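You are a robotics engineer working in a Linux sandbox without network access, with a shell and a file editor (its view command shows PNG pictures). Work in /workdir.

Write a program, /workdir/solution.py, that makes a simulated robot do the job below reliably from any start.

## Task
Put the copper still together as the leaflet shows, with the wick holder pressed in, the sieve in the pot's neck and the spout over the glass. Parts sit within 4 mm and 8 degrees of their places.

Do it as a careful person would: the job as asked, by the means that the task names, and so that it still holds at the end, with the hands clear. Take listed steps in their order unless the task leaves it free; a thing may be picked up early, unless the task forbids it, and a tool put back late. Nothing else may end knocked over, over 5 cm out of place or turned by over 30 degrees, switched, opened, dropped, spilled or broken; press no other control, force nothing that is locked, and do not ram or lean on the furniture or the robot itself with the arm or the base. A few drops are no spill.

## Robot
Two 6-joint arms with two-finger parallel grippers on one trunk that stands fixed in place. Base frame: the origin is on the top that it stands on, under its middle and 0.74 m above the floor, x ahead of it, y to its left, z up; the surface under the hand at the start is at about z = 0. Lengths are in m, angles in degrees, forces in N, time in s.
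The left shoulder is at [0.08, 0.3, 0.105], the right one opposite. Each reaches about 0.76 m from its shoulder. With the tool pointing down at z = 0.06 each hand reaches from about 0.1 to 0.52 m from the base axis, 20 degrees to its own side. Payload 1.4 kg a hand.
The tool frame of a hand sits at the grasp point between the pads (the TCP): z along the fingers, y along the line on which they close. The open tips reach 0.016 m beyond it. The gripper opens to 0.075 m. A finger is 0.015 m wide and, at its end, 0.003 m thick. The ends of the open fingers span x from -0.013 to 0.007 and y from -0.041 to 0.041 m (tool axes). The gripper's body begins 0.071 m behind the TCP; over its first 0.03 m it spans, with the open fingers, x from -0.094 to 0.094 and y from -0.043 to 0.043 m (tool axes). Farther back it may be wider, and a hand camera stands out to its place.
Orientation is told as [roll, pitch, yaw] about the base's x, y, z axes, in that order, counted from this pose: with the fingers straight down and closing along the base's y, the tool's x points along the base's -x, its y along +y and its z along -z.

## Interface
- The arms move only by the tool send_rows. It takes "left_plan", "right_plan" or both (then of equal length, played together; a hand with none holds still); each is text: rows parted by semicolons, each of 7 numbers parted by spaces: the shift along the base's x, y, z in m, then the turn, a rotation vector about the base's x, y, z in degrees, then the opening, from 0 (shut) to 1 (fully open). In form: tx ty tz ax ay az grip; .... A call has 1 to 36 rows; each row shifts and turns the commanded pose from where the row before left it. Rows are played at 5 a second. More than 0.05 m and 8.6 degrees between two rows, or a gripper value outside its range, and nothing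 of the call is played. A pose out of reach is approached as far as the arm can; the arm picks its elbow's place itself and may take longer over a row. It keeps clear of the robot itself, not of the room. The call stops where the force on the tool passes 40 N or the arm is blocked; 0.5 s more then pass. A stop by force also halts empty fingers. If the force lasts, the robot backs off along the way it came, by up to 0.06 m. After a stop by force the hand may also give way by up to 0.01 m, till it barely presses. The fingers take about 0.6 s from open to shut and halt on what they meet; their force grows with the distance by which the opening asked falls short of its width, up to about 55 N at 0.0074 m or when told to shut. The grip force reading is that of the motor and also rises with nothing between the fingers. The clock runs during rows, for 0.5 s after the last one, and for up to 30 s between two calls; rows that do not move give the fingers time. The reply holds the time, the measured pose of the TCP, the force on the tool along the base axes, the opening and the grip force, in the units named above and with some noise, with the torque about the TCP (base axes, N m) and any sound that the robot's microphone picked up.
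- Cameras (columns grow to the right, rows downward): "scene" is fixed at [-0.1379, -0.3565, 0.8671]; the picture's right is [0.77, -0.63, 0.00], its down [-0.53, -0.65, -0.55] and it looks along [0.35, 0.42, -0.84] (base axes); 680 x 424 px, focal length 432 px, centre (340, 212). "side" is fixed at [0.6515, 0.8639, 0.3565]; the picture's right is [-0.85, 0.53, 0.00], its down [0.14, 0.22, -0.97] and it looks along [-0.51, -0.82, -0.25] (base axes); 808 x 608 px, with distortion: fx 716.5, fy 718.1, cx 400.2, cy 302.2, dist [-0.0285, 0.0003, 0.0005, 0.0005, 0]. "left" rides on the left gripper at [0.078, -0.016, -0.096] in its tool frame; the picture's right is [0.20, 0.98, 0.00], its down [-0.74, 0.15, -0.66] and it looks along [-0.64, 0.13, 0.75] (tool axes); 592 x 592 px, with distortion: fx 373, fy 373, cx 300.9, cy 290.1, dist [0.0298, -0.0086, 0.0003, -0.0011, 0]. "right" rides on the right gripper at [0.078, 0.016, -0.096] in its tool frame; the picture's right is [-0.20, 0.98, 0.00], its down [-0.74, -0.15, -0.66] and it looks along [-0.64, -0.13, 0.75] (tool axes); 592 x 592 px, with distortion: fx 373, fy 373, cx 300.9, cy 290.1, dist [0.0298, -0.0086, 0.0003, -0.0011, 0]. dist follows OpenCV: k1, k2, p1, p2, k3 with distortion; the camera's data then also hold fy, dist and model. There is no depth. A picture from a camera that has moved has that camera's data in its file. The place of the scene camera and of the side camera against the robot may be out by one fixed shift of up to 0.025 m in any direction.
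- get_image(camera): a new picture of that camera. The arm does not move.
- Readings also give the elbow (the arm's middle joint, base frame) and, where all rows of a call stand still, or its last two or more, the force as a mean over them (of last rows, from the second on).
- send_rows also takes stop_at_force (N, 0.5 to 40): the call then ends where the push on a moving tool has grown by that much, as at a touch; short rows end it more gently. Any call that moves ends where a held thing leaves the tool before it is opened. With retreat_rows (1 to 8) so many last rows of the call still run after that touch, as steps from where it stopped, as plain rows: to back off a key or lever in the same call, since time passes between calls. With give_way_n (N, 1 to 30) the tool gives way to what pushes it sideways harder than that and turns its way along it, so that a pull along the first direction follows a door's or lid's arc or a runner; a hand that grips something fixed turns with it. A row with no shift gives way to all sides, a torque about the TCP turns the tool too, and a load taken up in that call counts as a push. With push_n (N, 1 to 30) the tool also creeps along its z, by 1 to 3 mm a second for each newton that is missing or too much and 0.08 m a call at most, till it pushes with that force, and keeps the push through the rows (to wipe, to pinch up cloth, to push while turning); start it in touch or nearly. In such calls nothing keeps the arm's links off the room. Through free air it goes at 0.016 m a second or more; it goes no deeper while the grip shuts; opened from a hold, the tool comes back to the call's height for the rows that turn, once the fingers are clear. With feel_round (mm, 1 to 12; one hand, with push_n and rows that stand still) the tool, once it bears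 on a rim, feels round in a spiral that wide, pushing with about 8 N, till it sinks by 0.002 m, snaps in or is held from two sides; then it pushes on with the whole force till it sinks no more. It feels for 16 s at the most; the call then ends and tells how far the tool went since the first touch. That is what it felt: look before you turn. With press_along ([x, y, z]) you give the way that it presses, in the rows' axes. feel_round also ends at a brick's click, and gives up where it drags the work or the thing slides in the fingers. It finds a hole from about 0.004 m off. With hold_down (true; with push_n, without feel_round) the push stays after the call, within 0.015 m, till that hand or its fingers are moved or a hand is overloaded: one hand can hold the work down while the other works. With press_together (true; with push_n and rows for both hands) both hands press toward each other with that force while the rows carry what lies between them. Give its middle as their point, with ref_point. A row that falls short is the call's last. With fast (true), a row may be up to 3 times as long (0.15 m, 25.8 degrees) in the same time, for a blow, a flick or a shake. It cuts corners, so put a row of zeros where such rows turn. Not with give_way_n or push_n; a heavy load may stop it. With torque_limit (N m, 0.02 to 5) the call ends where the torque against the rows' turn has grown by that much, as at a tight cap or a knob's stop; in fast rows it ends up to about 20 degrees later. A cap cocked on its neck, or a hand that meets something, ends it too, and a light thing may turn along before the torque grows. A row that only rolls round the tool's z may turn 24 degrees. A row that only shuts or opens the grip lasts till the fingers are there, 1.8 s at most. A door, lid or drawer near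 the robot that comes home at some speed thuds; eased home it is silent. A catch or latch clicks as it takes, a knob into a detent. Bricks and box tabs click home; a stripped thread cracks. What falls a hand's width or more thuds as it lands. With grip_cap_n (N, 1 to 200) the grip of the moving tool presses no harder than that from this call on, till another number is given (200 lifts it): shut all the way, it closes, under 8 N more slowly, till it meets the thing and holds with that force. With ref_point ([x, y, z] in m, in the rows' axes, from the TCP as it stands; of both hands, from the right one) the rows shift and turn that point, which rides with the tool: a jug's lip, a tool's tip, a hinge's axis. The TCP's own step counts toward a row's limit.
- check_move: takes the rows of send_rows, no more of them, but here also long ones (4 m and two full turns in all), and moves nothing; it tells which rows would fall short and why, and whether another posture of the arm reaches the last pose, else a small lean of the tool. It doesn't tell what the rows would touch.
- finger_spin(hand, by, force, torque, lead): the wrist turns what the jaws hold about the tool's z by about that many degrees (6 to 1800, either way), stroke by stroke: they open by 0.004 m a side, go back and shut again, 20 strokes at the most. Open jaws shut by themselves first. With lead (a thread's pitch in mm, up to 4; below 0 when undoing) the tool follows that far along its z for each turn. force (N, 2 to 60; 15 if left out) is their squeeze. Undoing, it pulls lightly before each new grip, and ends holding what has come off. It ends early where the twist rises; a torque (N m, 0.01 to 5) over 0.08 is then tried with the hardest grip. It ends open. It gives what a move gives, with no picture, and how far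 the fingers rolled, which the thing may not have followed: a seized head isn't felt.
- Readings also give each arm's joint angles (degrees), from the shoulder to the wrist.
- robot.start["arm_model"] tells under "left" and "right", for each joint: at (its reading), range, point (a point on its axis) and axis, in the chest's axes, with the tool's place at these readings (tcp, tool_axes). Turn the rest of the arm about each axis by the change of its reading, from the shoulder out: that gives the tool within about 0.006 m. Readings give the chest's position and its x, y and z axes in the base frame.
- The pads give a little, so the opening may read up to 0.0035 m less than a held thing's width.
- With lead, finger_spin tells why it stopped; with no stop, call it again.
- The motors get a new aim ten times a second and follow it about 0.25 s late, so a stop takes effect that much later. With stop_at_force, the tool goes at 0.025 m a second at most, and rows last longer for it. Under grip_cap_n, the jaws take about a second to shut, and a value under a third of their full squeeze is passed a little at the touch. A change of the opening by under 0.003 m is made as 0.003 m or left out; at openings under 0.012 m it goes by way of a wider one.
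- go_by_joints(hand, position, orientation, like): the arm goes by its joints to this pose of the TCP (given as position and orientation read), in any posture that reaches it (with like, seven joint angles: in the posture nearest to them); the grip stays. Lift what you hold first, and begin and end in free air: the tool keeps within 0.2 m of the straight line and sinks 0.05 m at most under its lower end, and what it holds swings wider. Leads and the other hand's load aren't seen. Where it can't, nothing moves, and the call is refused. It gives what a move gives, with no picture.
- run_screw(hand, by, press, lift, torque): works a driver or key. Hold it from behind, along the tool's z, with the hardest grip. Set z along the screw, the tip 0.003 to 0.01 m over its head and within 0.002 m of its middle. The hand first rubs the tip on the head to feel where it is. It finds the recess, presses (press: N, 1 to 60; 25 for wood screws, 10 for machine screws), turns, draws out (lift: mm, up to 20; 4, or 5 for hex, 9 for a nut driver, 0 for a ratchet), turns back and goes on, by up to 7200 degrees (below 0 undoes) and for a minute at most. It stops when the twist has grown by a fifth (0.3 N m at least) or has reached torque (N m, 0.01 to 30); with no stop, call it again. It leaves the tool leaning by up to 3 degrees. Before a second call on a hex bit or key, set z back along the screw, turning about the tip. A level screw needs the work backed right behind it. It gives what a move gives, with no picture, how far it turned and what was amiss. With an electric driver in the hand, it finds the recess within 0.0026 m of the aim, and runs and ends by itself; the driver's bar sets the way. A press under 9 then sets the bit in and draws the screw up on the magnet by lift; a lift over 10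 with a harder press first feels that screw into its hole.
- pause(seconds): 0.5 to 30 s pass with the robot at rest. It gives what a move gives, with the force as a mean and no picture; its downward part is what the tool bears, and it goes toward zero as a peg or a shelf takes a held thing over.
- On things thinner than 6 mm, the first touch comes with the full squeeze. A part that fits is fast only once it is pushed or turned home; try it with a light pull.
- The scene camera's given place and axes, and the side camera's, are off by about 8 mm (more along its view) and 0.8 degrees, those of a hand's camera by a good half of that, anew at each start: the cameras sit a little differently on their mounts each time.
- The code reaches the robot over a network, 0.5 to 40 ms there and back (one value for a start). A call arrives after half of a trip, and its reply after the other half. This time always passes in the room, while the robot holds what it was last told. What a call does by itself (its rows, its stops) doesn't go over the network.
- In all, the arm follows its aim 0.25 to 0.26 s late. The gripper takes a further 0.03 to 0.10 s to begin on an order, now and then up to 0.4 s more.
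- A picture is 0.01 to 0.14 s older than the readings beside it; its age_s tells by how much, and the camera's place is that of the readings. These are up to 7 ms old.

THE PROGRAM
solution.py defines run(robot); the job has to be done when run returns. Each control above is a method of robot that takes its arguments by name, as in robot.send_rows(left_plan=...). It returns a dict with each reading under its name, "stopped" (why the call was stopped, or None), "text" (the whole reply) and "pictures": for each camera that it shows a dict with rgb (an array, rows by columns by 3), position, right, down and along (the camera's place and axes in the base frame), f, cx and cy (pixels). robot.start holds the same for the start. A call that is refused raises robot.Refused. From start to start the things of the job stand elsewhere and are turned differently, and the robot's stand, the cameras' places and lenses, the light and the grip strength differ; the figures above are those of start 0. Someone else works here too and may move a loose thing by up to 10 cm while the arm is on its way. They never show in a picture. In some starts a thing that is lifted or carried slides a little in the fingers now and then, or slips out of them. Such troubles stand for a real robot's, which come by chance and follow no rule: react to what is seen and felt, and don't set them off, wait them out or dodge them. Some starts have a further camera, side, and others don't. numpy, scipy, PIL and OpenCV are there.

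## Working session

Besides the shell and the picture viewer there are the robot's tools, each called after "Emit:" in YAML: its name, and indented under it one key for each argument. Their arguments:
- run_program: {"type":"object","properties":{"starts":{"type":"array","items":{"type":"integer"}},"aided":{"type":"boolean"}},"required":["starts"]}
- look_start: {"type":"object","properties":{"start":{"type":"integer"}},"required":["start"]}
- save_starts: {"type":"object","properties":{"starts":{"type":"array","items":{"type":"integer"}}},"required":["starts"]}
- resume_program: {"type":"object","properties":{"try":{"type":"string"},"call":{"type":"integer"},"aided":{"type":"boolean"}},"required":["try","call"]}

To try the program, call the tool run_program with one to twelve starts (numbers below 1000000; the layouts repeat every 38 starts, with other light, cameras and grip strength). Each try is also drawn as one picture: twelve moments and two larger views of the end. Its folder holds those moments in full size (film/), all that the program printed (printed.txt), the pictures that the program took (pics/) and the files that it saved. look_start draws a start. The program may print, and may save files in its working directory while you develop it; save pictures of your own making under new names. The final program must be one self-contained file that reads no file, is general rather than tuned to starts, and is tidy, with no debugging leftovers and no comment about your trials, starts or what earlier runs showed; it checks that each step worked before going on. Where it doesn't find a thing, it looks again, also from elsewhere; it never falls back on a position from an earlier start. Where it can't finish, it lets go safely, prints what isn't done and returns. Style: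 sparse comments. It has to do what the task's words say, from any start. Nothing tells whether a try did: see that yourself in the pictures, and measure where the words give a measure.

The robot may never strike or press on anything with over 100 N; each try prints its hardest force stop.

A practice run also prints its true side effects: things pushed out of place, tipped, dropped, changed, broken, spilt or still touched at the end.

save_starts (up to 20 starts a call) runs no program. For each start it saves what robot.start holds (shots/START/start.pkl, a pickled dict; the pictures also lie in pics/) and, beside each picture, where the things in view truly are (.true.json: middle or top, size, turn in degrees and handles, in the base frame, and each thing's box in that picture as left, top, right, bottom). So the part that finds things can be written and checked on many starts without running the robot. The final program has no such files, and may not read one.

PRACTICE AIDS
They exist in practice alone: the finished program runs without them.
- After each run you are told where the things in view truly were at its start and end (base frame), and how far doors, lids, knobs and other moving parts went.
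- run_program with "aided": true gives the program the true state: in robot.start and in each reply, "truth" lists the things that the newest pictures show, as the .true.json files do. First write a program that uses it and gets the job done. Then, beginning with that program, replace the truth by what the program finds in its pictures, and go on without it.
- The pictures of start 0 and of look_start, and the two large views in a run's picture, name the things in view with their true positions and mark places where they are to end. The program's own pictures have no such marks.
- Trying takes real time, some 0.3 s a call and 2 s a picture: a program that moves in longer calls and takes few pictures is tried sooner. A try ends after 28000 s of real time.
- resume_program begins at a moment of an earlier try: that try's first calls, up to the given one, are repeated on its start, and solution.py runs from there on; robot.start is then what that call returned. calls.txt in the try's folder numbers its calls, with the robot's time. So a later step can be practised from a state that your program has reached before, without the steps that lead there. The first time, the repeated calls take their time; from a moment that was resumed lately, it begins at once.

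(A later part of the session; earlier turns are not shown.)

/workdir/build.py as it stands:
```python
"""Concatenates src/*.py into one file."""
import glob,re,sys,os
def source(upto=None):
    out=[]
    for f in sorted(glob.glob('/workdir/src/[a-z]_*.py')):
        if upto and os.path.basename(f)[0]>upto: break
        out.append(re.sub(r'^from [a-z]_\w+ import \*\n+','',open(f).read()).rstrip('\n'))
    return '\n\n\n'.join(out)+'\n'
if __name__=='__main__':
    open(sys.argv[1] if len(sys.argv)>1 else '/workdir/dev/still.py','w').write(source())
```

```bash
cd /workdir; tail -n 3 tmp/h0.log; tail -n 3 tmp/h1.log; ps aux | grep hog.py; cat solution.py; free -m; cat dev/hog.py dev/train.py
```

```text
2713 pictures
2713 pictures
agent     7531  0.0  0.0   4320  2688 ?        S    04:56   0:00 grep hog.py
import sys; sys.path.insert(0,'/workdir/dev')
from wrap import aided as run
               total        used        free      shared  buff/cache   available
Mem:            3984        1167        2463          13         590        2817
Swap:              0           0           0
"""hog.py WORKER [START]: trains the shared weights; ../tmp/lr.txt holds 'lr first last' (linear decay between those steps)"""
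from train import *
k=int(sys.argv[1]); os.nice(19); SH='/workdir/tmp/shared.f32'; sizes=[(a+1,b) for a,b in shapes()]; ends=np.cumsum([a*b for a,b in sizes])
if len(sys.argv)>2: np.concatenate([w.ravel() for w in pickle.load(open(sys.argv[2],'rb'))]+[[0]]).astype(F).tofile(SH)
mem=np.asarray(np.memmap(SH,F,'r+')); W=[mem[e-a*b:e].reshape(a,b) for (a,b),e in zip(sizes,ends)]
rng=np.random.default_rng(); have={}; M=[0*w for w in W]; S=[0*w for w in W]; E=[w.copy() for w in W]; it=0; run=[]
while True:
    if it%500==0:
        files=sorted(glob.glob('/workdir/data/s[0-9]*.pkl')+glob.glob('/workdir/data/j0*.pkl'))
        if set(files)!=set(have):
            have={f:have.get(f) or pickle.load(open(f,'rb')) for f in files}; D=[d for f in files for d in have[f]]
            feeds=[(Feed(D,rng,160),4),(Feed(D,rng,192),3),(Feed(D,rng,160),4),(Feed(D,rng,320),1)]; print(len(D),'pictures',flush=True)
    if it%50==0: lr,first,last=map(float,open('/workdir/tmp/lr.txt').read().split())
    if mem[-1]>=last: break
    it+=1; mem[-1]+=1; G=None; C=[w.copy() for w in W]
    for feed,count in feeds:
        loss,g=grads(C,*feed.batch(count),rng); run.append(loss); G=g if G is None else [a+b for a,b in zip(G,g)]
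    gn=np.sqrt(sum((g*g).sum() for g in G)); ref=gn if it==1 else .98*ref+.02*min(gn,2*ref); G=[g*F(min(1,1.5*ref/gn)) for g in G]
    a=F(lr*min(1,it/60)*min(1,(last-mem[-1])/(last-first)+.01))
    for i,(w,g,m,s) in enumerate(zip(W,G,M,S)):
        m*=.93; m+=.07*g; s*=.99; s+=.01*g*g; ad=m/(np.sqrt(s/(1-.99**it))+1e-12)
        if i<len(W)-1: w[:-1]-=a*(ortho(.93*m[:-1]+.07*g[:-1])*F(max(1,w.shape[1]/w.shape[0])**.5)+.012*w[:-1]); w[-1]-=.3*a*ad[-1]
        else: w-=.4*a*ad
        E[i]+=.005*(w-E[i])
    if it%500==0 and k==0: pickle.dump(E,open('/workdir/data/ema.tmp','wb')); os.replace('/workdir/data/ema.tmp','/workdir/data/ema.pkl')
    if it%2000==0: print(int(mem[-1]),'%.4f'%np.mean(run),flush=True); run=[]
if k==0: pickle.dump(E,open('/workdir/data/ema.pkl','wb'))
import os,sys; os.environ.setdefault('OPENBLAS_NUM_THREADS','1')
import numpy as np,cv2,pickle,time,glob
from scipy.linalg.blas import sgemm
cv2.setNumThreads(1)
from still import LABELS,OWNER,SHAPES
NC=len(LABELS); F=np.float32
WID=[24,40,48,64,64]; HEAD=32
def shapes():
    S=[(9*12,WID[0])]
    for l,b in zip(range(1,5),(1,2,1,2)):
        S+=[(4*WID[l-1],WID[l])]+[(9*WID[l],WID[l])]*b
    for l in (3,2,1): S+=[(WID[l+1],WID[l]),(9*WID[l],WID[l])]
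    return S+[(WID[1],4*HEAD),(WID[0],HEAD),(HEAD,NC)]
def init(rng):
    W=[]
    for i,(a,b) in enumerate(shapes()):
        w=np.zeros((a+1,b),F); w[:-1]=rng.normal(0,1,(a,b))*np.sqrt((0.6 if a%9==0 and i else 1.3)/a); W.append(w)
    W[-1][:-1]*=.3; W[-1][-1,2:]=-3
    return W
def acc(c,a,b): sgemm(1.,b.T,a.T,1.,c.T,overwrite_c=True)
class V:
    def __init__(s,x): s.x=x; s.g=None
    def add(s,g): s.g=g if s.g is None else s.g+g
class Tape:
    def __init__(s,W): s.W=W; s.G=[None]*len(W); s.i=0; s.t=[]
    def conv(s,v,relu=False,need=True):
        i=s.i; s.i+=1; W=s.W[i]; n,h,w,c=v.x.shape; co=W.shape[1]
        if len(W)==c+1:
            X=v.x.reshape(-1,c); y=X@W[:-1]; y+=W[-1]
            if relu: np.maximum(y,0,out=y)
            o=V(y.reshape(n,h,w,co))
            def back():
                g=o.g.reshape(-1,co)
                if relu: g=g*(y>0)
                s.G[i]=np.r_[X.T@g,np.ones((1,len(g)),F)@g]; v.add((g@W[:-1].T).reshape(v.x.shape))
        else:
            R=w+1; M=n*(h+1)*R; P=np.zeros((M+2*R+2,c),F); P[R+1:R+1+M].reshape(n,h+1,R,c)[:,:h,:w]=v.x
            offs=[a*R+b for a in range(3) for b in range(3)]; Y=np.empty((M,co),F); Y[:]=W[-1]; B=2048
            for m in range(0,M,B):
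                e=min(M,m+B)
                for k,f in enumerate(offs): acc(Y[m:e],P[m+f:e+f],W[k*c:(k+1)*c])
            y=Y.reshape(n,h+1,R,co)[:,:h,:w]; y=np.maximum(y,0) if relu else y.copy(); o=V(y)
            def back():
                Q=np.zeros((M+2*R+2,co),F); g=Q[R+1:R+1+M]; g.reshape(n,h+1,R,co)[:,:h,:w]=o.g*(y>0) if relu else o.g
                G=np.zeros_like(W); G[-1]=np.ones(M,F)@g; D=np.zeros((M,c),F) if need else None
                WT=[np.ascontiguousarray(W[k*c:(k+1)*c].T) for k in range(9)]
                for m in range(0,M,B):
                    e=min(M,m+B)
                    for k,f in enumerate(offs):
                        sgemm(1.,g[m:e].T,P[m+f:e+f].T,1.,G[k*c:(k+1)*c].T,trans_b=True,overwrite_c=True)
                        if need: acc(D[m:e],Q[m+2*R+2-f:e+2*R+2-f],WT[k])
                s.G[i]=G
                if need: v.add(D.reshape(n,h+1,R,c)[:,:h,:w])
        s.t.append(back); return o
    def op(s,v,f,b):
        o=V(f(v.x)); s.t.append(lambda:v.add(b(o.g))); return o
    def plus(s,a,b,relu=False):
        y=a.x+b.x
        if relu: np.maximum(y,0,out=y)
        o=V(y)
        def back():
            g=o.g*(y>0) if relu else o.g; a.add(g); b.add(g)
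        s.t.append(back); return o
def fold(x): n,h,w,c=x.shape; return x.reshape(n,h//2,2,w//2,2*c).swapaxes(2,3).reshape(n,h//2,w//2,4*c)
def unfold(x): n,h,w,c=x.shape; return x.reshape(n,h,w,2,c//2).swapaxes(2,3).reshape(n,2*h,2*w,c//4)
def halve(g): g=g[:,::2]+g[:,1::2]; return g[:,:,::2]+g[:,:,1::2]
def net(t,x):
    sk=[t.conv(V(fold(x)),True,False)]
    for b in (1,2,1,2):
        v=t.conv(t.op(sk[-1],fold,unfold),True)
        for _ in range(b): v=t.plus(v,t.conv(v,True))
        sk.append(v)
    for s in sk[3:0:-1]:
        v=t.plus(t.op(t.conv(v),lambda x:x.repeat(2,1).repeat(2,2),halve),s,True); v=t.plus(v,t.conv(v,True))
    a=t.op(t.conv(v),unfold,fold)
    return t.plus(a,t.conv(sk[0]),True)
CW=np.r_[.5,.5,[{'leaflet':.4,'board':.6,'board strip':.6,'board rack':.7,'pot':1,'pail':1,'pail inside':1}.get(l,5 if l in('wick tip','wick plug','thermometer stem') else 3 if l.split()[0] in('wick','thermometer','sieve') or l in('pail spout','pipe end','pipe well','coil stem','trivet leg') else 1.5) for l in LABELS[2:]],np.zeros(256-NC)].astype(F)
def grads(W,x,lab,rng):
    t=Tape(W); v=net(t,x); n,h,w,c=v.x.shape
    L=fold(lab[...,None]).reshape(-1,4); edge=np.stack([cv2.morphologyEx(l[::2,::2],cv2.MORPH_GRADIENT,np.ones((3,3),'u1'))>0 for l in lab]).ravel()
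    cw=CW[L]; wt=cw.max(1)*(cw.min(1)>0)*(1+2*edge); keep=np.where(edge,1,np.where(L[:,0]>1,.4,.15)).astype(F)
    i=np.flatnonzero((rng.random(len(L),F)<keep)&(wt>0)); wt=(wt[i]/keep[i]/len(L)).astype(F); L=L[i]
    X=v.x.reshape(-1,c)[i]; z=W[-1][:-1].T@X.T+W[-1][-1][:,None]; z-=z.max(0); p=np.exp(np.maximum(z,-30)); s=p.sum(0); p/=s; a=np.arange(len(i))
    loss=float(wt@(np.log(s)-z[L.T,a].mean(0)))
    for k in range(4): p[L[:,k],a]-=.25
    p*=wt; t.G[-1]=np.r_[X.T@p.T,p.sum(1)[None]]; g=np.zeros((n*h*w,c),F); g[i]=p.T@W[-1][:-1].T; v.g=g.reshape(v.x.shape)
    while t.t: t.t.pop()()
    return loss,t.G
def ortho(g):
    X=g/(np.linalg.norm(g)+1e-12); T=X.shape[0]>X.shape[1]; X=X.T if T else X
    for _ in range(5): A=X@X.T; X=3.4445*X+(-4.775*A+2.0315*A@A)@X
    return X.T if T else X
def pack(bgr,lab,**more):
    spots={}
    for k in np.unique(lab):
        if 1<k<255:
            y,x=np.nonzero(lab==k)
            if len(y)>12: j=np.random.randint(0,len(y),6); spots.setdefault(int(OWNER[k]),[]).append(np.c_[x[j],y[j]])
    return dict(jpg=cv2.imencode('.jpg',bgr,[cv2.IMWRITE_JPEG_QUALITY,94,cv2.IMWRITE_JPEG_SAMPLING_FACTOR,cv2.IMWRITE_JPEG_SAMPLING_FACTOR_444])[1],png=cv2.imencode('.png',lab)[1],
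                spots={k:np.concatenate(v).astype('i2') for k,v in spots.items()},area={k:int((OWNER[np.minimum(lab,NC-1)]==k)[lab<255].sum()) for k in spots},**more)
def unpack(d): return cv2.imdecode(d['jpg'],1)[:,:,::-1].copy(),cv2.imdecode(d['png'],0)
class Feed:
    def __init__(s,D,rng,size=192):
        s.D,s.rng,s.size=D,rng,size; s.by={}
        for i,d in enumerate(D):
            for k in d['spots']: s.by.setdefault(k,[]).append((i,min(d['area'][k],4000)**.5*d.get('w',1)))
        s.by={k:(np.array([a for a,b in v]),np.cumsum([b for a,b in v])) for k,v in s.by.items()}
        s.keys=[k for k in s.by for _ in range({0:4,1:1,3:4,13:3}.get(k,2))]; s.noise=rng.normal(0,1,(size*3,size*3,3)).astype(F); s.cut=[]; s.pool=[]
    def warp(s,im,lab,c,jit):
        r=s.rng; n=s.size; a=r.uniform(-180,180) if r.random()<.3 else r.normal(0,20); sc=np.exp(r.normal(.03,.2))
        A=cv2.getRotationMatrix2D((0,0),a,sc)[:,:2]@(np.diag([r.choice([-1,1]),1])+r.normal(0,.03,(2,2))); M=np.c_[A,n/2+r.uniform(-jit,jit,2)*n-A@c]
        return cv2.warpAffine(im,M,(n,n),flags=cv2.INTER_LINEAR,borderMode=cv2.BORDER_REPLICATE if r.random()<.5 else cv2.BORDER_CONSTANT),cv2.warpAffine(lab,M,(n,n),flags=cv2.INTER_NEAREST,borderValue=255)
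    def refill(s):
        r=s.rng; k=s.keys[r.integers(len(s.keys))]; ids,cum=s.by[k]; d=s.D[ids[np.searchsorted(cum,r.random()*cum[-1])]]; im,lab=unpack(d)
        x,l=s.warp(im,lab,d['spots'][k][r.integers(len(d['spots'][k]))],.3); s.pool.append((x,l))
        if k>1 and d['area'][k]>400:
            m=(OWNER[np.minimum(l,NC-1)]==k)&(l<255)
            if m.sum()>300 and list(SHAPES)[k]!='glass': s.cut=s.cut[-40:]+[(x.copy(),l.copy(),m)]
        if r.random()<.45: s.pool.append(s.warp(im,lab,r.uniform(70,[520,380]),0))
        else:
            k=list(d['spots'])[r.integers(len(d['spots']))]; s.pool.append(s.warp(im,lab,d['spots'][k][r.integers(len(d['spots'][k]))],.35))
    def one(s):
        r=s.rng; n=s.size
        while len(s.pool)<24: s.refill()
        x,l=s.pool.pop(r.integers(len(s.pool))); x=x.astype(F)
        if s.cut and r.random()<.25:
            y,ly,m=s.cut[r.integers(len(s.cut))]; m=m&(l!=1)&(l!=255); a=cv2.blur(m.astype(F),(2,2) if 0 else (3,3))[...,None]; a=np.clip(a*1.5-.25,0,1); x+=a*(y-x); l=np.where(m,ly,l)
        if r.random()<.35: x=cv2.GaussianBlur(x,(0,0),r.uniform(.4,1.2))
        elif r.random()<.2: x=x+(x-cv2.GaussianBlur(x,(0,0),1))*r.uniform(0,1)
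        sat=np.exp(r.normal(0,.1)); A=(np.eye(3)*sat+(1-sat)/3)*np.exp(r.normal(0,.04,(3,1))+r.normal(0,.16))*np.exp(c:=r.normal(0,.08))
        x=cv2.transform(x,np.c_[A,np.full(3,100*(1-np.exp(c)))]); i,j=r.integers(0,2*n,2); x+=s.noise[i:i+n,j:j+n]*F(abs(r.normal(0,2.5)))
        return np.clip(x,0,255)*F(1/64)-2,l
    def batch(s,n):
        b=[s.one() for _ in range(n)]; return np.stack([a for a,_ in b]),np.stack([a for _,a in b])
if __name__=='__main__':
    out,minutes,lr=sys.argv[1],float(sys.argv[2]),float(sys.argv[3]); start=sys.argv[4]
    D=[d for g in sys.argv[5:] for f in sorted(glob.glob(g)) for d in pickle.load(open(f,'rb'))]
    rng=np.random.default_rng(); W=init(rng) if start=='-' else pickle.load(open(start,'rb')); print(len(D),'pictures',sum(w.size for w in W),'weights',flush=True)
    feeds=[(Feed(D,rng,160),4),(Feed(D,rng,192),3),(Feed(D,rng,160),4),(Feed(D,rng,320),1)]; M=[0*w for w in W]; S=[0*w for w in W]; t0=time.process_time(); it=0; run=[]; E=[w.copy() for w in W]
    while (u:=(time.process_time()-t0)/60/minutes)<1:
        it+=1; G=None
        for feed,count in feeds:
            loss,g=grads(W,*feed.batch(count),rng); run.append(loss); G=g if G is None else [a+b for a,b in zip(G,g)]
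        gn=np.sqrt(sum((g*g).sum() for g in G)); ref=gn if it==1 else .98*ref+.02*min(gn,2*ref); G=[g*F(min(1,1.5*ref/gn)) for g in G]
        a=F(lr*min(1,it/60)*min(1,(1-u)/.7+.01))
        for i,(w,g,m,s) in enumerate(zip(W,G,M,S)):
            m*=.93; m+=.07*g; s*=.99; s+=.01*g*g; ad=m/(np.sqrt(s/(1-.99**it))+1e-12)
            if i<len(W)-1: w[:-1]*=1-a*.02; w[:-1]-=a*ortho(.93*m[:-1]+.07*g[:-1])*F(max(1,w.shape[1]/w.shape[0])**.5); w[-1]-=.3*a*ad[-1]
            else: w-=.4*a*ad
            E[i]+=.02*(w-E[i])
        if it%1000==0: print(it,'%.2f'%u,'%.4f'%np.mean(run),flush=True); run=[]; pickle.dump(E,open(out,'wb'))
    pickle.dump(E,open(out,'wb')); print('done',it)
```

```bash
cd /workdir && cat dev/jlabel.py dev/label.py dev/truth.py dev/rv.py dev/replay.py dev/ev.py; ls -la data data/val | head -120; df -h /workdir
```

```text
"""jlabel.py RUNGLOB...: labels for the pictures of job runs"""
from label import *
import rv,wrap
from wrap import mid
def frac(s,n):
    a,b=support(s,[n]).get(n,(0,0)); return a,b
def one(d,k,F=None):
    l,w,s=rv.load(d,k); names=[n for n in w.poses if s.in_view(n)]; still.LABEL_TRUST=TRUST; sup={}; ign=[]; tr={NAMES[t['name']]:t for t in l['truth'] or [] if t['name'] in NAMES}
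    for n in names:
        a,b=frac(s,n)
        if b<8: continue
        st=w.state(); doubt=np.zeros(len(w.cov)); doubt[w.slots[n]]=[.001]*3+[.003 if n in FIXTURES else .02]*3
        if b>25 and a<.6*b:
            s.fit([n],[(4,2),(4,1.2)],np.diag(doubt**2)); a2,b2=frac(s,n)
            if a2-.15*b2>a-.15*b+1: a,b=a2,b2
            else: w.restore(st); s.aim()
        sup[n]=(a,b); bad=b>40 and a/b<LIMIT.get(n,.17)
        if n in tr and n!='leaflet':
            t=tr[n]; T=w.where(n); e=apply(T,mid(n))-t['centre']
            bad|=(norm(e)>OFF and a<.4*b) or abs(tilt(T)/DEG-t['tilt'])>10
        if bad:
            ign.append((w.centre(n),SHAPES[n].radius*1.2,n))
            if n in tr and n!='leaflet': ign.append((tr[n]['centre'],SHAPES[n].radius*1.2,n))
    ign+=[(t['centre'],max(t['size'])*.7,n) for n,t in tr.items() if n not in w.poses]
    lab=render(s,[(c,r) for c,r,n in ign if n not in FIXTURES])
    for n in {n for _,_,n in ign if n in FIXTURES}:
        m=((OWNER[np.minimum(lab,len(OWNER)-1)]==NUMBER[n])&(lab<255)).astype('u1'); e=cv2.morphologyEx(m,cv2.MORPH_GRADIENT,np.ones((13,13),'u1'))>0
        lab[e&((m>0)|(lab==0))]=255
    a,b=np.sum(list(sup.values())+[(0,1)],0)
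    return train.pack(s.rgb[:,:,::-1],lab,qa=a/b if b>60 else .5,sup=sup,file=(d,k),bad=sorted({n for _,_,n in ign}),load=s.arm.load)
TRUST=float(os.environ.get('TRUST',0)); OFF=float(os.environ.get('OFF',.004)); LIMIT={'glass':.1,'leaflet':.1,'board':.12}
if __name__=='__main__':
    for g in sys.argv[1:]:
        for d in sorted(glob.glob('/workdir/runs/'+g)):
            out='/workdir/data/j%s.pkl'%d.split('/')[-1]; t=time.process_time()
            if os.path.exists(out): continue
            D=[one(d,k) for k in range(1,len(glob.glob(d+'/looks/*'))+1)]
            pickle.dump(D,open(out,'wb')); import collections
            print(d[-12:],len(D),'qa %.2f'%np.median([x['qa'] for x in D]),dict(collections.Counter(n for x in D for n in x['bad'])),'%.0fs'%(time.process_time()-t),flush=True)
import os,sys; os.environ.setdefault('OPENBLAS_NUM_THREADS','1')
from truth import *
import still,pickle,glob,time,train
cv2.setNumThreads(1)
np.set_printoptions(precision=2,suppress=True,linewidth=200)
def shots(d):
    L=pickle.load(open(d+'/log.pkl','rb'))
    files=[f for f in sorted(glob.glob(d+'/pics/*.png'),key=lambda f:int(f.split('/')[-1].split('_')[0])) if not f.split('/')[-1].startswith('000_')]
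    assert len(files)==len(L)
    for l,f in zip(L,files): l['pic']['rgb']=cv2.imread(f)[:,:,::-1].copy(); l['file']=f
    return L
def setq(w,l):
    for h,a in w.arms.items(): w.move(a,l['q'][h],l['gap'][h])
def support(s,bodies,sig=1.2):
    out={}
    for o in s.outlines(bodies):
        T=s.frame(o.body); p,n=s.place(apply(T,o.points),o.along@T[:3,:3].T); m,c=s.to_edges(p,n,sig); out[o.body]=(float((c*np.exp(-.5*(m/.8)**2)).sum()),len(c))
    return out
def render(s,ignore=()):
    w=s.world; y,x=np.mgrid[:ROWS,:592]; rays=s.rays(np.c_[x.ravel(),y.ravel()]); t,k=w.cast(s.eye,rays); k=k.astype('u1')
    k[(k>1)&(s.eye[2]+np.where(k>1,t,0)*rays[:,2]<-.0005)]=0
    sub=(slice(1,None,4),)*2; r4=rays.reshape(ROWS,592,3)[sub].reshape(-1,3); t4=cv2.dilate(np.where(k>1,t,0).reshape(ROWS,592).astype('f'),np.ones((5,5),'u1'))[sub].ravel()
    hid=w.behind_robot(s.arm,s.eye,r4,t4).reshape(ROWS//4,148).repeat(4,0).repeat(4,1).ravel()
    k[hid&(k>1)]=255; k[(k==1)&(t>.17)&(norm(s.eye+np.minimum(t,1)[:,None]*rays-s.tool[:3,3])>.13)]=255
    for c,r in ignore:
        c=np.array(c)-s.eye; k[(c@c-(rays@c)**2<r*r)&(rays@c>0)&(t>norm(c)-r)]=255
    k=k.reshape(ROWS,592); hand=(k==1).astype('u1'); k[(cv2.morphologyEx(hand,cv2.MORPH_GRADIENT,np.ones((7,7),'u1'))>0)&(y>345)]=255
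    return k
COL=np.random.default_rng(1).integers(40,255,(256,3)).astype('u1'); COL[0]=0; COL[255]=255
def tint(rgb,l):
    im=rgb[:,:,::-1].copy(); e=(l!=np.roll(l,1,0))|(l!=np.roll(l,1,1)); m=l>1; im[m]=im[m]*.75+COL[l][m]*.25; im[e]=(0,255,0); return im[::-1,::-1]
def label(d):
    L=shots(d); w=World(); S=[]; tr={}
    for l in L[::-1]:
        for t in l['truth']:
            if t['name'] in NAMES: tr[NAMES[t['name']]]=t
    first=dict(tr); lying=[n for n,t in tr.items() if 3<t['tilt']<177]; now={}
    def follow(l,cur):
        for t in l['truth']:
            n=NAMES.get(t['name'])
            if n and n not in lying and (norm(np.subtract(t['centre'],cur[n]['centre']))>.0015): cur[n]=t; put(n,t)
    def put(n,t): w.put(n,from_truth(t),[.0004,.0004,1e-4,.001,.001,.01] if n!='pipe' else [.0004,.0004,.0005,.01,.01,.01])
    for n,T in poses_from(first.values()).items():
        if n=='board': w.put(n,T,[.0015,.0015,1e-4,.001,.001,.004])
        elif n not in lying: put(n,first[n])
    w.loosen('leaflet',[.002,.002,.002,.01,.01,.01])
    for l in L: setq(w,l); S.append(Sight(w,w.arms[l['hand']],l['pic']))
    def sweep(order,after=None):
        for i in order:
            l,s=L[i],S[i]; setq(w,l); follow(l,tr); s.aim(); l['m']=s.absorb([]); l['err']=s.arm.error
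            if after: after(i)
    every=list(range(len(L))); sweep(every)
    for h in SIDE: w.loosen(h,ARM_DOUBT*np.repeat([.15,1],[18,6]))
    sweep(every[::-1]); bad=[]; info={}
    for n in lying:
        t=first[n]; c=np.array(t['centre']); views=[]
        if max(norm(np.subtract(u['centre'],c)) for l in L for u in l['truth'] if u['name']==t['name'])>.003: bad.append(n); continue
        for l,s in zip(L,S):
            setq(w,l); s.arm.error=l['err']; s.aim()
            if s.inside(s.project(c[None]))[0] and unhidden(w,s.arm,s.eye,c[None])[0]: views.append((norm(c-s.eye),l,s))
        views=sorted(views,key=lambda v:v[0])[:4]; keep=w.state(); res=[]
        def trial(T,rounds):
            tot=0; w.poses[n]=T; doubt=np.zeros(len(w.cov)); doubt[w.slots[n]]=[.001,.001,.0007,.04,.04,.04]
            for _,l,s in views:
                setq(w,l); s.arm.error=l['err']; s.aim()
                if rounds: s.fit([n],rounds,np.diag(doubt**2))
                a,b=support(s,[n],1.2 if rounds else 2).get(n,(0,0)); tot+=a-.15*b
            return tot,w.poses[n]
        still.LABEL_TRUST=.3
        res=[trial(from_truth(t,lie,roll),[]) for lie in((0,90,180,270) if n=="coil" else range(0,360,15)) for roll in(range(0,360,20) if n=='coil' else [0])]
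        res=sorted([trial(T,[(6,2.5),(4,1.3)]) for _,T in sorted(res,key=lambda r:-r[0])[:5 if n=='coil' else 4]],key=lambda r:-r[0])
        T=res[0][1]; info[n]=(round(res[0][0]),round(res[1][0]),round((np.arctan2(T[1,2],T[0,2])/DEG-t['yaw'])%360),round(tilt(T)/DEG),(1e3*(apply(T,SHAPES[n].centre*[0,0,1])-c)).round(1))
        w.restore(keep); w.put(n,T,[.001,.001,.0007,.05,.05,.05])
        if not views: bad.append(n); del w.poses[n]
    still.LABEL_TRUST=.3
    sweep(every); out=[]; qa=[]
    def emit(i):
        l,s=L[i],S[i]; sup=support(s,[n for n in w.poses if s.in_view(n)]); a,b=np.sum([v for k,v in sup.items()]+[(0,1)],0)
        ign=[(u['centre'],max(u['size'])*.7) for u in l['truth'] if NAMES.get(u['name']) in bad]
        qa.append(a/b if b>60 else .5); out.append(train.pack(s.rgb[:,:,::-1],render(s,ign),qa=qa[-1],sup=sup,file=l['file']))
        l['camera'],l['poses']=s.camera,dict(w.poses)
    sweep(every[::-1],emit)
    B=w.poses['board']; rel=lambda n:np.r_[(inv(B)@w.poses[n])[:2,3]*1e3].round(1)
    print(d[-7:],'qa %.2f %.2f'%(np.median(qa),min(qa)),info,bad,[k for k in PARTS if k not in first],B[:2,3]*1e3,flush=True)
    for l in L: l['pic'].pop('rgb')
    k=d.split('start')[-1]; pickle.dump(out,open(f'/workdir/data/s{k}.pkl','wb')); pickle.dump(L,open(f'/workdir/data/fit{k}.pkl','wb')); still.LABEL_TRUST=1
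    return out
def show(D,path='/workdir/tmp/a.jpg',cols=4,size=(444,336)):
    import mont; mont.mont([tint(*train.unpack(d)) for d in D],cols,path,size,['%.2f'%d.get('qa',0) for d in D])
if __name__=='__main__':
    for k in sys.argv[1:]: label(glob.glob(f'/workdir/runs/01[0-3]_start{k}')[0])
"""Development only: a world made from the truth."""
from still import *
NAMES={'spirit burner':'burner','iron trivet':'trivet','copper pot':'pot','herb sieve':'sieve','copper column':'column','copper onion dome':'dome','small glass':'glass','copper cooling pail':'pail','copper coil':'coil','swan neck pipe':'pipe','round thermometer':'thermometer','wick holder':'wick','leaflet':'leaflet'}
def from_truth(t,lie=0,roll=0):
    n=NAMES[t['name']]; R=spin(2,t['yaw']*DEG)
    if t['tilt']>3: R=spin(2,(t['yaw']+lie)*DEG)@spin(1,t['tilt']*DEG)@spin(2,roll*DEG)
    mid=np.array([{'pail':.013,'pipe':.065}.get(n,0),0,t['size'][2]/2])
    return pose(R[:3,:3],np.array(t['centre'])-R[:3,:3]@mid)
def poses_from(truth):
    P={NAMES[t['name']]:from_truth(t) for t in truth if t['name'] in NAMES}
    c=np.array([t for t in truth if 'swan' in t['name']][0]['centre'])*[1,1,0]
    P['board']=shift(c+(-.14,.3606,0))@spin(2,-np.pi/2)
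    return P
class Fake:
    """A robot that does exactly what it is told."""
    class Refused(Exception): pass
    def __init__(s):
        s.T={h:pose(DOWN,[.398,.295*SIDE[h],.118]) for h in SIDE}; s.g=dict.fromkeys(SIDE,1.); s.t=0; s.calls=0; s.start=s.reply()
    def reply(s):
        r={'stopped':None,'text':'','t':s.t}
        for h in SIDE:
            r[h+'_position']=s.T[h][:3,3]; r[h+'_orientation']=Rotation.from_matrix(s.T[h][:3,:3]@DOWN).as_euler('xyz',degrees=True); r[h+'_finger_gap']=s.g[h]*FULL
        return r
    def send_rows(s,**kw):
        s.calls+=1
        for h in SIDE:
            for row in kw.get(h+'_plan','').split(';'):
                if not row: continue
                v=np.array(row.split(),float); assert norm(v[:3])<=.05 and norm(v[3:6])<=8.6,v
                s.T[h]=nudge(s.T[h],v[:6]*[1,1,1,DEG,DEG,DEG]); s.g[h]=v[6]; s.t+=.2
        return s.reply()
"""rv.py RUN pic,pic,... [net|fit|both|redo]: overlays for the pictures of a run"""
import os,sys; os.environ.setdefault('OPENBLAS_NUM_THREADS','1')
from truth import *
import pickle,glob,mont
COL=np.random.default_rng(1).integers(40,255,(256,3)).astype('u1'); COL[0]=0; COL[1]=(60,60,60); COL[255]=255
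def files(d): return [f for f in sorted(glob.glob(d+'/pics/*.png'),key=lambda f:int(f.split('/')[-1].split('_')[0])) if not f.split('/')[-1].startswith('000_')]
def load(d,k,key='after'):
    l=pickle.load(open(d+'/looks/%03d.pkl'%k,'rb')); F=files(d); n=len(glob.glob(d+'/looks/*')); f=F[k-1+max(0,len(F)-n)]
    l['shot']['rgb']=cv2.imread(f)[:,:,::-1].copy(); w=pickle.loads(l[key]); return l,w,Sight(w,w.arms[l['hand']],l['shot'])
def draw(s,scale=1):
    im=cv2.resize(s.rgb[:,:,::-1],None,fx=scale,fy=scale,interpolation=cv2.INTER_CUBIC); w=s.world
    for o in s.outlines([n for n in w.poses if s.in_view(n)]+[0,1]):
        p=(s.project(apply(s.frame(o.body),o.points))+.5)*scale-.5
        for x,y in np.rint(p).astype(int): im[y:y+1+(scale>2),x:x+1+(scale>2)]=(0,255,0)
    return im
def net(s,scale=1): return cv2.resize(COL[s.labels],None,fx=2*scale,fy=2*scale,interpolation=cv2.INTER_NEAREST)
if __name__=='__main__':
    d=glob.glob('/workdir/runs/*'+sys.argv[1])[-1]; mode=sys.argv[3] if len(sys.argv)>3 else 'fit'; ims=[]; tags=[]; zoom=sys.argv[4] if len(sys.argv)>4 else None
    for k in map(int,sys.argv[2].split(',')):
        l,w,s=load(d,k,'before' if mode=='redo' else 'after'); sc=3 if zoom else 1
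        if mode=='redo': print(k,{n:round(m.score,2) for n,m in s.absorb([n for n in SHAPES if n not in l['done']]).items()})
        for im in ([draw(s,sc)] if mode!='net' else [])+([net(s,sc)] if mode in('net','both') else []):
            if zoom:
                c=s.project((w.centre(zoom) if zoom in w.poses else s.tool[:3,3])[None])[0]; h=int(sys.argv[5]) if len(sys.argv)>5 else 74
                im=cv2.getRectSubPix(im,(6*h,int(4.5*h)),tuple(map(float,c*sc)))
            ims.append(im[::-1,::-1].copy()); tags.append(str(k))
    n=len(ims); mont.mont(ims,2 if n<=4 else 3 if n<=9 and mode!='both' else 4,'/workdir/tmp/a.jpg',(592,448) if n<=4 else (444,336),tags)
"""replay.py RUN[:count] ...: takes a run's pictures in again, from nothing"""
from wrap import *
import rv,sys
class Film:
    Refused=Exception
    def __init__(s): s.start=Fake().start
    def get_image(s,camera): return {'pictures':{camera:s.shot}}
def frames(d):
    if os.path.exists(d+'/log.pkl'):
        import label
        for l in label.shots(d): yield l['hand'],l['q'],l['gap'],l['pic'],l['truth']
    else:
        for k,f in enumerate(rv.files(d)):
            l=pickle.load(open(d+'/looks/%03d.pkl'%(k+1),'rb')); w=pickle.loads(l['before']); l['shot']['rgb']=cv2.imread(f)[:,:,::-1].copy()
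            yield l['hand'],{h:a.q for h,a in w.arms.items()},{h:a.gap for h,a in w.arms.items()},l['shot'],l['truth']
def replay(d,count,verbose=False):
    j=Job(Film()); w=j.world; known={}; ims=[]; t0=time.process_time()
    for k,(hand,q,gap,shot,truth) in enumerate(frames(d)):
        if k>=count: break
        for h,a in w.arms.items(): w.move(a,q[h],gap[h])
        j.robot.shot=shot; old=set(w.poses); m=j.look(w.arms[hand]); known.update({NAMES[t['name']]:t for t in truth or [] if t['name'] in NAMES})
        if verbose:
            builtins.print(k+1,hand[0],' '.join('%s%s:%.2f/%d'%('+'*(n not in old),n[:4],v.score,v.area) for n,v in m.items() if v.area>50),'LOST' if old-set(w.poses) else '',old-set(w.poses) or '')
            if k<9: ims.append(rv.draw(Sight(w,w.arms[hand],shot))[::-1,::-1].copy())
    lf=known.get('leaflet')
    builtins.print(d[-11:],'%.0fs'%(time.process_time()-t0),'missing',[n for n in SHAPES if n not in w.poses],'off',align(w,known),'leaf',lf and 'leaflet' in w.poses and (1e3*(w.poses['leaflet'][:2,3]-lf['centre'][:2])).round(),'pipe',errors(w,known.values(),['pipe']),flush=True)
    if ims: rv.mont.mont(ims,3,'/workdir/tmp/a.jpg',(592,448))
if __name__=='__main__':
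    for a in sys.argv[1:]:
        a,_,c=a.partition(':'); replay(glob.glob('/workdir/runs/*'+a)[-1],int(c or 99),len(sys.argv)==2)
"""ev.py NET GLOB: overlap per part, and false patches"""
import os,sys; os.environ.setdefault('OPENBLAS_NUM_THREADS','1')
import train,still,pickle,glob,cv2,numpy as np
from still import *
W=pickle.load(open(sys.argv[1],'rb')); D=[d for g in sys.argv[2:] for f in sorted(glob.glob(g)) for d in pickle.load(open(f,'rb'))]
I={n:[] for n in SHAPES}; FP={n:0 for n in SHAPES}; worst=[]
for d in D:
    im,lab=train.unpack(d); p=segment(im,W)@OWNED; lab=lab[::2,::2]; ok=lab<255; own=OWNER[np.minimum(lab,len(OWNER)-1)]
    for n,k in NUMBER.items():
        m=(own==k)&ok; q=p[...,k]*ok
        if m.sum()>40: I[n].append((q*m).sum()/np.maximum(q,m).sum()); worst.append((I[n][-1],n,int(m.sum())*4,d['file']))
        elif (q>.5).sum()>m.sum()+30: FP[n]+=1
print(len(D),' '.join('%s %.2f/%.2f/%d'%(n[:4],np.median(v),np.percentile(v,10),FP[n]) for n,v in I.items() if v))
pickle.dump(sorted(worst,key=lambda w:w[0]),open('../tmp/worst.pkl','wb'))
data:
total 350424
drwxr-xr-x  3 agent agent      4096 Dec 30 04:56 .
drwxr-xr-x 10 agent agent      4096 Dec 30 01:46 ..
-rw-r--r--  1 agent agent  13716479 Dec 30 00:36 boot.pkl
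-rw-r--r--  1 agent agent   1195490 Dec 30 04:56 ema.pkl
-rw-r--r--  1 agent agent    229654 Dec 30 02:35 fit38.pkl
-rw-r--r--  1 agent agent    237115 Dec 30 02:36 fit39.pkl
-rw-r--r--  1 agent agent    235555 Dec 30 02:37 fit40.pkl
-rw-r--r--  1 agent agent    238542 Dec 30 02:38 fit41.pkl
-rw-r--r--  1 agent agent    239530 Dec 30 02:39 fit42.pkl
-rw-r--r--  1 agent agent    219862 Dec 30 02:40 fit43.pkl
-rw-r--r--  1 agent agent    226077 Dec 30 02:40 fit44.pkl
-rw-r--r--  1 agent agent    241853 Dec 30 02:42 fit45.pkl
-rw-r--r--  1 agent agent    225894 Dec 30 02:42 fit46.pkl
-rw-r--r--  1 agent agent    238398 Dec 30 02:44 fit47.pkl
-rw-r--r--  1 agent agent    228912 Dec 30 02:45 fit48.pkl
-rw-r--r--  1 agent agent    239056 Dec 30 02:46 fit49.pkl
-rw-r--r--  1 agent agent    226782 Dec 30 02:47 fit50.pkl
-rw-r--r--  1 agent agent    231776 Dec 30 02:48 fit51.pkl
-rw-r--r--  1 agent agent    223801 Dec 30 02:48 fit52.pkl
-rw-r--r--  1 agent agent    231581 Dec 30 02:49 fit53.pkl
-rw-r--r--  1 agent agent    240313 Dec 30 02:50 fit54.pkl
-rw-r--r--  1 agent agent    220160 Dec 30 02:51 fit55.pkl
-rw-r--r--  1 agent agent    225473 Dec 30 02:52 fit56.pkl
-rw-r--r--  1 agent agent    222513 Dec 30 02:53 fit57.pkl
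-rw-r--r--  1 agent agent    233522 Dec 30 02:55 fit58.pkl
-rw-r--r--  1 agent agent    239813 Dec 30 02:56 fit59.pkl
-rw-r--r--  1 agent agent    246225 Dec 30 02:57 fit60.pkl
-rw-r--r--  1 agent agent    212103 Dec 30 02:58 fit61.pkl
-rw-r--r--  1 agent agent    219911 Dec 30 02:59 fit62.pkl
-rw-r--r--  1 agent agent    233081 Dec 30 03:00 fit63.pkl
-rw-r--r--  1 agent agent    223139 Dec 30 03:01 fit64.pkl
-rw-r--r--  1 agent agent    231516 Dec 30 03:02 fit65.pkl
-rw-r--r--  1 agent agent    231122 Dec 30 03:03 fit66.pkl
-rw-r--r--  1 agent agent    241030 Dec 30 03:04 fit67.pkl
-rw-r--r--  1 agent agent    227351 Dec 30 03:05 fit68.pkl
-rw-r--r--  1 agent agent    236915 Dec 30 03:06 fit69.pkl
-rw-r--r--  1 agent agent    234617 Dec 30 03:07 fit70.pkl
-rw-r--r--  1 agent agent    227259 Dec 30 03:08 fit71.pkl
-rw-r--r--  1 agent agent    232324 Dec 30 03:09 fit72.pkl
-rw-r--r--  1 agent agent    237402 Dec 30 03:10 fit73.pkl
-rw-r--r--  1 agent agent    227462 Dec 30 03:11 fit74.pkl
-rw-r--r--  1 agent agent    231579 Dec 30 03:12 fit75.pkl
-rw-r--r--  1 agent agent   9015530 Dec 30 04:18 j022_start39.pkl
-rw-r--r--  1 agent agent  14605597 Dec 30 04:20 j022_start41.pkl
-rw-r--r--  1 agent agent   8327879 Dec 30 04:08 j023_start114.pkl
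-rw-r--r--  1 agent agent   3816970 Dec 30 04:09 j023_start116.pkl
-rw-r--r--  1 agent agent  11062325 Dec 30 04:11 j023_start121.pkl
-rw-r--r--  1 agent agent  10162222 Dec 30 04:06 j023_start124.pkl
-rw-r--r--  1 agent agent   9029668 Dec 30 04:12 j023_start126.pkl
-rw-r--r--  1 agent agent   8185891 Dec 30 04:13 j023_start131.pkl
-rw-r--r--  1 agent agent   7960335 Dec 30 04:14 j023_start134.pkl
-rw-r--r--  1 agent agent   7228433 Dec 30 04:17 j023_start148.pkl
-rw-r--r--  1 agent agent  10262317 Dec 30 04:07 j023_start149.pkl
-rw-r--r--  1 agent agent     92510 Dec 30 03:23 poses.pkl
-rw-r--r--  1 agent agent 108473253 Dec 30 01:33 r1.pkl
-rw-r--r--  1 agent agent   3464233 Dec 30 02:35 s38.pkl
-rw-r--r--  1 agent agent   3451688 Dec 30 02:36 s39.pkl
-rw-r--r--  1 agent agent   3329484 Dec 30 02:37 s40.pkl
-rw-r--r--  1 agent agent   3148493 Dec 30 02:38 s41.pkl
-rw-r--r--  1 agent agent   3180686 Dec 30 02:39 s42.pkl
-rw-r--r--  1 agent agent   3047741 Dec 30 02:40 s43.pkl
-rw-r--r--  1 agent agent   3439550 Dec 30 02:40 s44.pkl
-rw-r--r--  1 agent agent   3409576 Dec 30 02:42 s45.pkl
-rw-r--r--  1 agent agent   3488018 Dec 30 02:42 s46.pkl
-rw-r--r--  1 agent agent   2918133 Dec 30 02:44 s47.pkl
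-rw-r--r--  1 agent agent   3170464 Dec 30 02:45 s48.pkl
-rw-r--r--  1 agent agent   3706818 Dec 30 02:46 s49.pkl
-rw-r--r--  1 agent agent   3169473 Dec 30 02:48 s52.pkl
-rw-r--r--  1 agent agent   3269239 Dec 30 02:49 s53.pkl
-rw-r--r--  1 agent agent   3209526 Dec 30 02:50 s54.pkl
-rw-r--r--  1 agent agent   3073842 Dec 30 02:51 s55.pkl
-rw-r--r--  1 agent agent   3373336 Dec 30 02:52 s56.pkl
-rw-r--r--  1 agent agent   3431745 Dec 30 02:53 s57.pkl
-rw-r--r--  1 agent agent   3242248 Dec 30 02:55 s58.pkl
-rw-r--r--  1 agent agent   3489003 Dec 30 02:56 s59.pkl
-rw-r--r--  1 agent agent   3471748 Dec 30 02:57 s60.pkl
-rw-r--r--  1 agent agent   3073536 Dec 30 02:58 s61.pkl
-rw-r--r--  1 agent agent   3202770 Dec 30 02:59 s62.pkl
-rw-r--r--  1 agent agent   3318021 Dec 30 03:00 s63.pkl
-rw-r--r--  1 agent agent   3308501 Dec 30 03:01 s64.pkl
-rw-r--r--  1 agent agent   3493910 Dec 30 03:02 s65.pkl
-rw-r--r--  1 agent agent   2863884 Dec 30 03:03 s66.pkl
-rw-r--r--  1 agent agent   3545812 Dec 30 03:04 s67.pkl
-rw-r--r--  1 agent agent   3338403 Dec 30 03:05 s68.pkl
-rw-r--r--  1 agent agent   3499628 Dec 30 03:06 s69.pkl
-rw-r--r--  1 agent agent   3724476 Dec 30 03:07 s70.pkl
-rw-r--r--  1 agent agent   3272871 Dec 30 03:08 s71.pkl
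-rw-r--r--  1 agent agent   3425194 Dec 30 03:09 s72.pkl
-rw-r--r--  1 agent agent   3025073 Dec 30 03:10 s73.pkl
-rw-r--r--  1 agent agent   3129751 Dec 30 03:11 s74.pkl
-rw-r--r--  1 agent agent   3600415 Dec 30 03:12 s75.pkl
drwxr-xr-x  2 agent agent      4096 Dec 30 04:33 val
-rw-r--r--  1 agent agent   1195490 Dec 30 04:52 w.pkl
-rw-r--r--  1 agent agent    654722 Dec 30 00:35 w0.pkl
-rw-r--r--  1 agent agent    654722 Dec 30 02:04 w1.pkl
-rw-r--r--  1 agent agent    654722 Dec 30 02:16 w2.pkl
-rw-r--r--  1 agent agent    654722 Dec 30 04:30 w3.pkl
-rw-r--r--  1 agent agent   1195490 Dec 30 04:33 w3g.pkl
-rw-r--r--  1 agent agent   1195490 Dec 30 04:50 w4a.pkl
-rw-r--r--  1 agent agent   1195490 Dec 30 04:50 w4b.pkl

data/val:
total 16060
drwxr-xr-x 2 agent agent     4096 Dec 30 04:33 .
drwxr-xr-x 3 agent agent     4096 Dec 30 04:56 ..
-rw-r--r-- 1 agent agent 10358350 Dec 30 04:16 j023_start142.pkl
-rw-r--r-- 1 agent agent  3089636 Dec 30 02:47 s50.pkl
-rw-r--r-- 1 agent agent  2982213 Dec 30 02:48 s51.pkl
Filesystem      Size  Used Avail Use% Mounted on
/dev/vda        252G  5.2G   76G   7% /
```

```bash
cd /workdir && python3 build.py && sed -i 's/from wrap import aided as run/from wrap import run/' solution.py && cat solution.py && sleep 560; cat tmp/h0.log tmp/h1.log; python3 -c "
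import numpy as np; print(np.memmap('tmp/shared.f32','f','r')[-1])"
```

```text
import sys; sys.path.insert(0,'/workdir/dev')
from wrap import run
2713 pictures
4023 0.6797
2713 pictures
3978 0.6685
6610.0
```

```bash
cd /workdir/dev && for n in w4a ema; do python3 ev.py ../data/$n.pkl '../data/val/*.pkl'; done; cp ../data/ema.pkl ../data/w.pkl
```

```text
204 boar 0.90/0.69/27 leaf 0.91/0.74/20 burn 0.77/0.15/13 wick 0.61/0.18/22 triv 0.52/0.11/49 pot 0.69/0.20/15 siev 0.83/0.59/16 colu 0.81/0.29/3 dome 0.81/0.13/19 glas 0.80/0.32/11 pail 0.84/0.20/21 coil 0.61/0.34/3 pipe 0.73/0.48/28 ther 0.46/0.16/20
204 boar 0.90/0.72/26 leaf 0.90/0.75/19 burn 0.80/0.19/10 wick 0.63/0.23/14 triv 0.56/0.16/50 pot 0.78/0.22/10 siev 0.86/0.56/7 colu 0.86/0.41/7 dome 0.84/0.16/12 glas 0.81/0.32/11 pail 0.88/0.21/21 coil 0.62/0.40/3 pipe 0.74/0.50/34 ther 0.50/0.19/23
```

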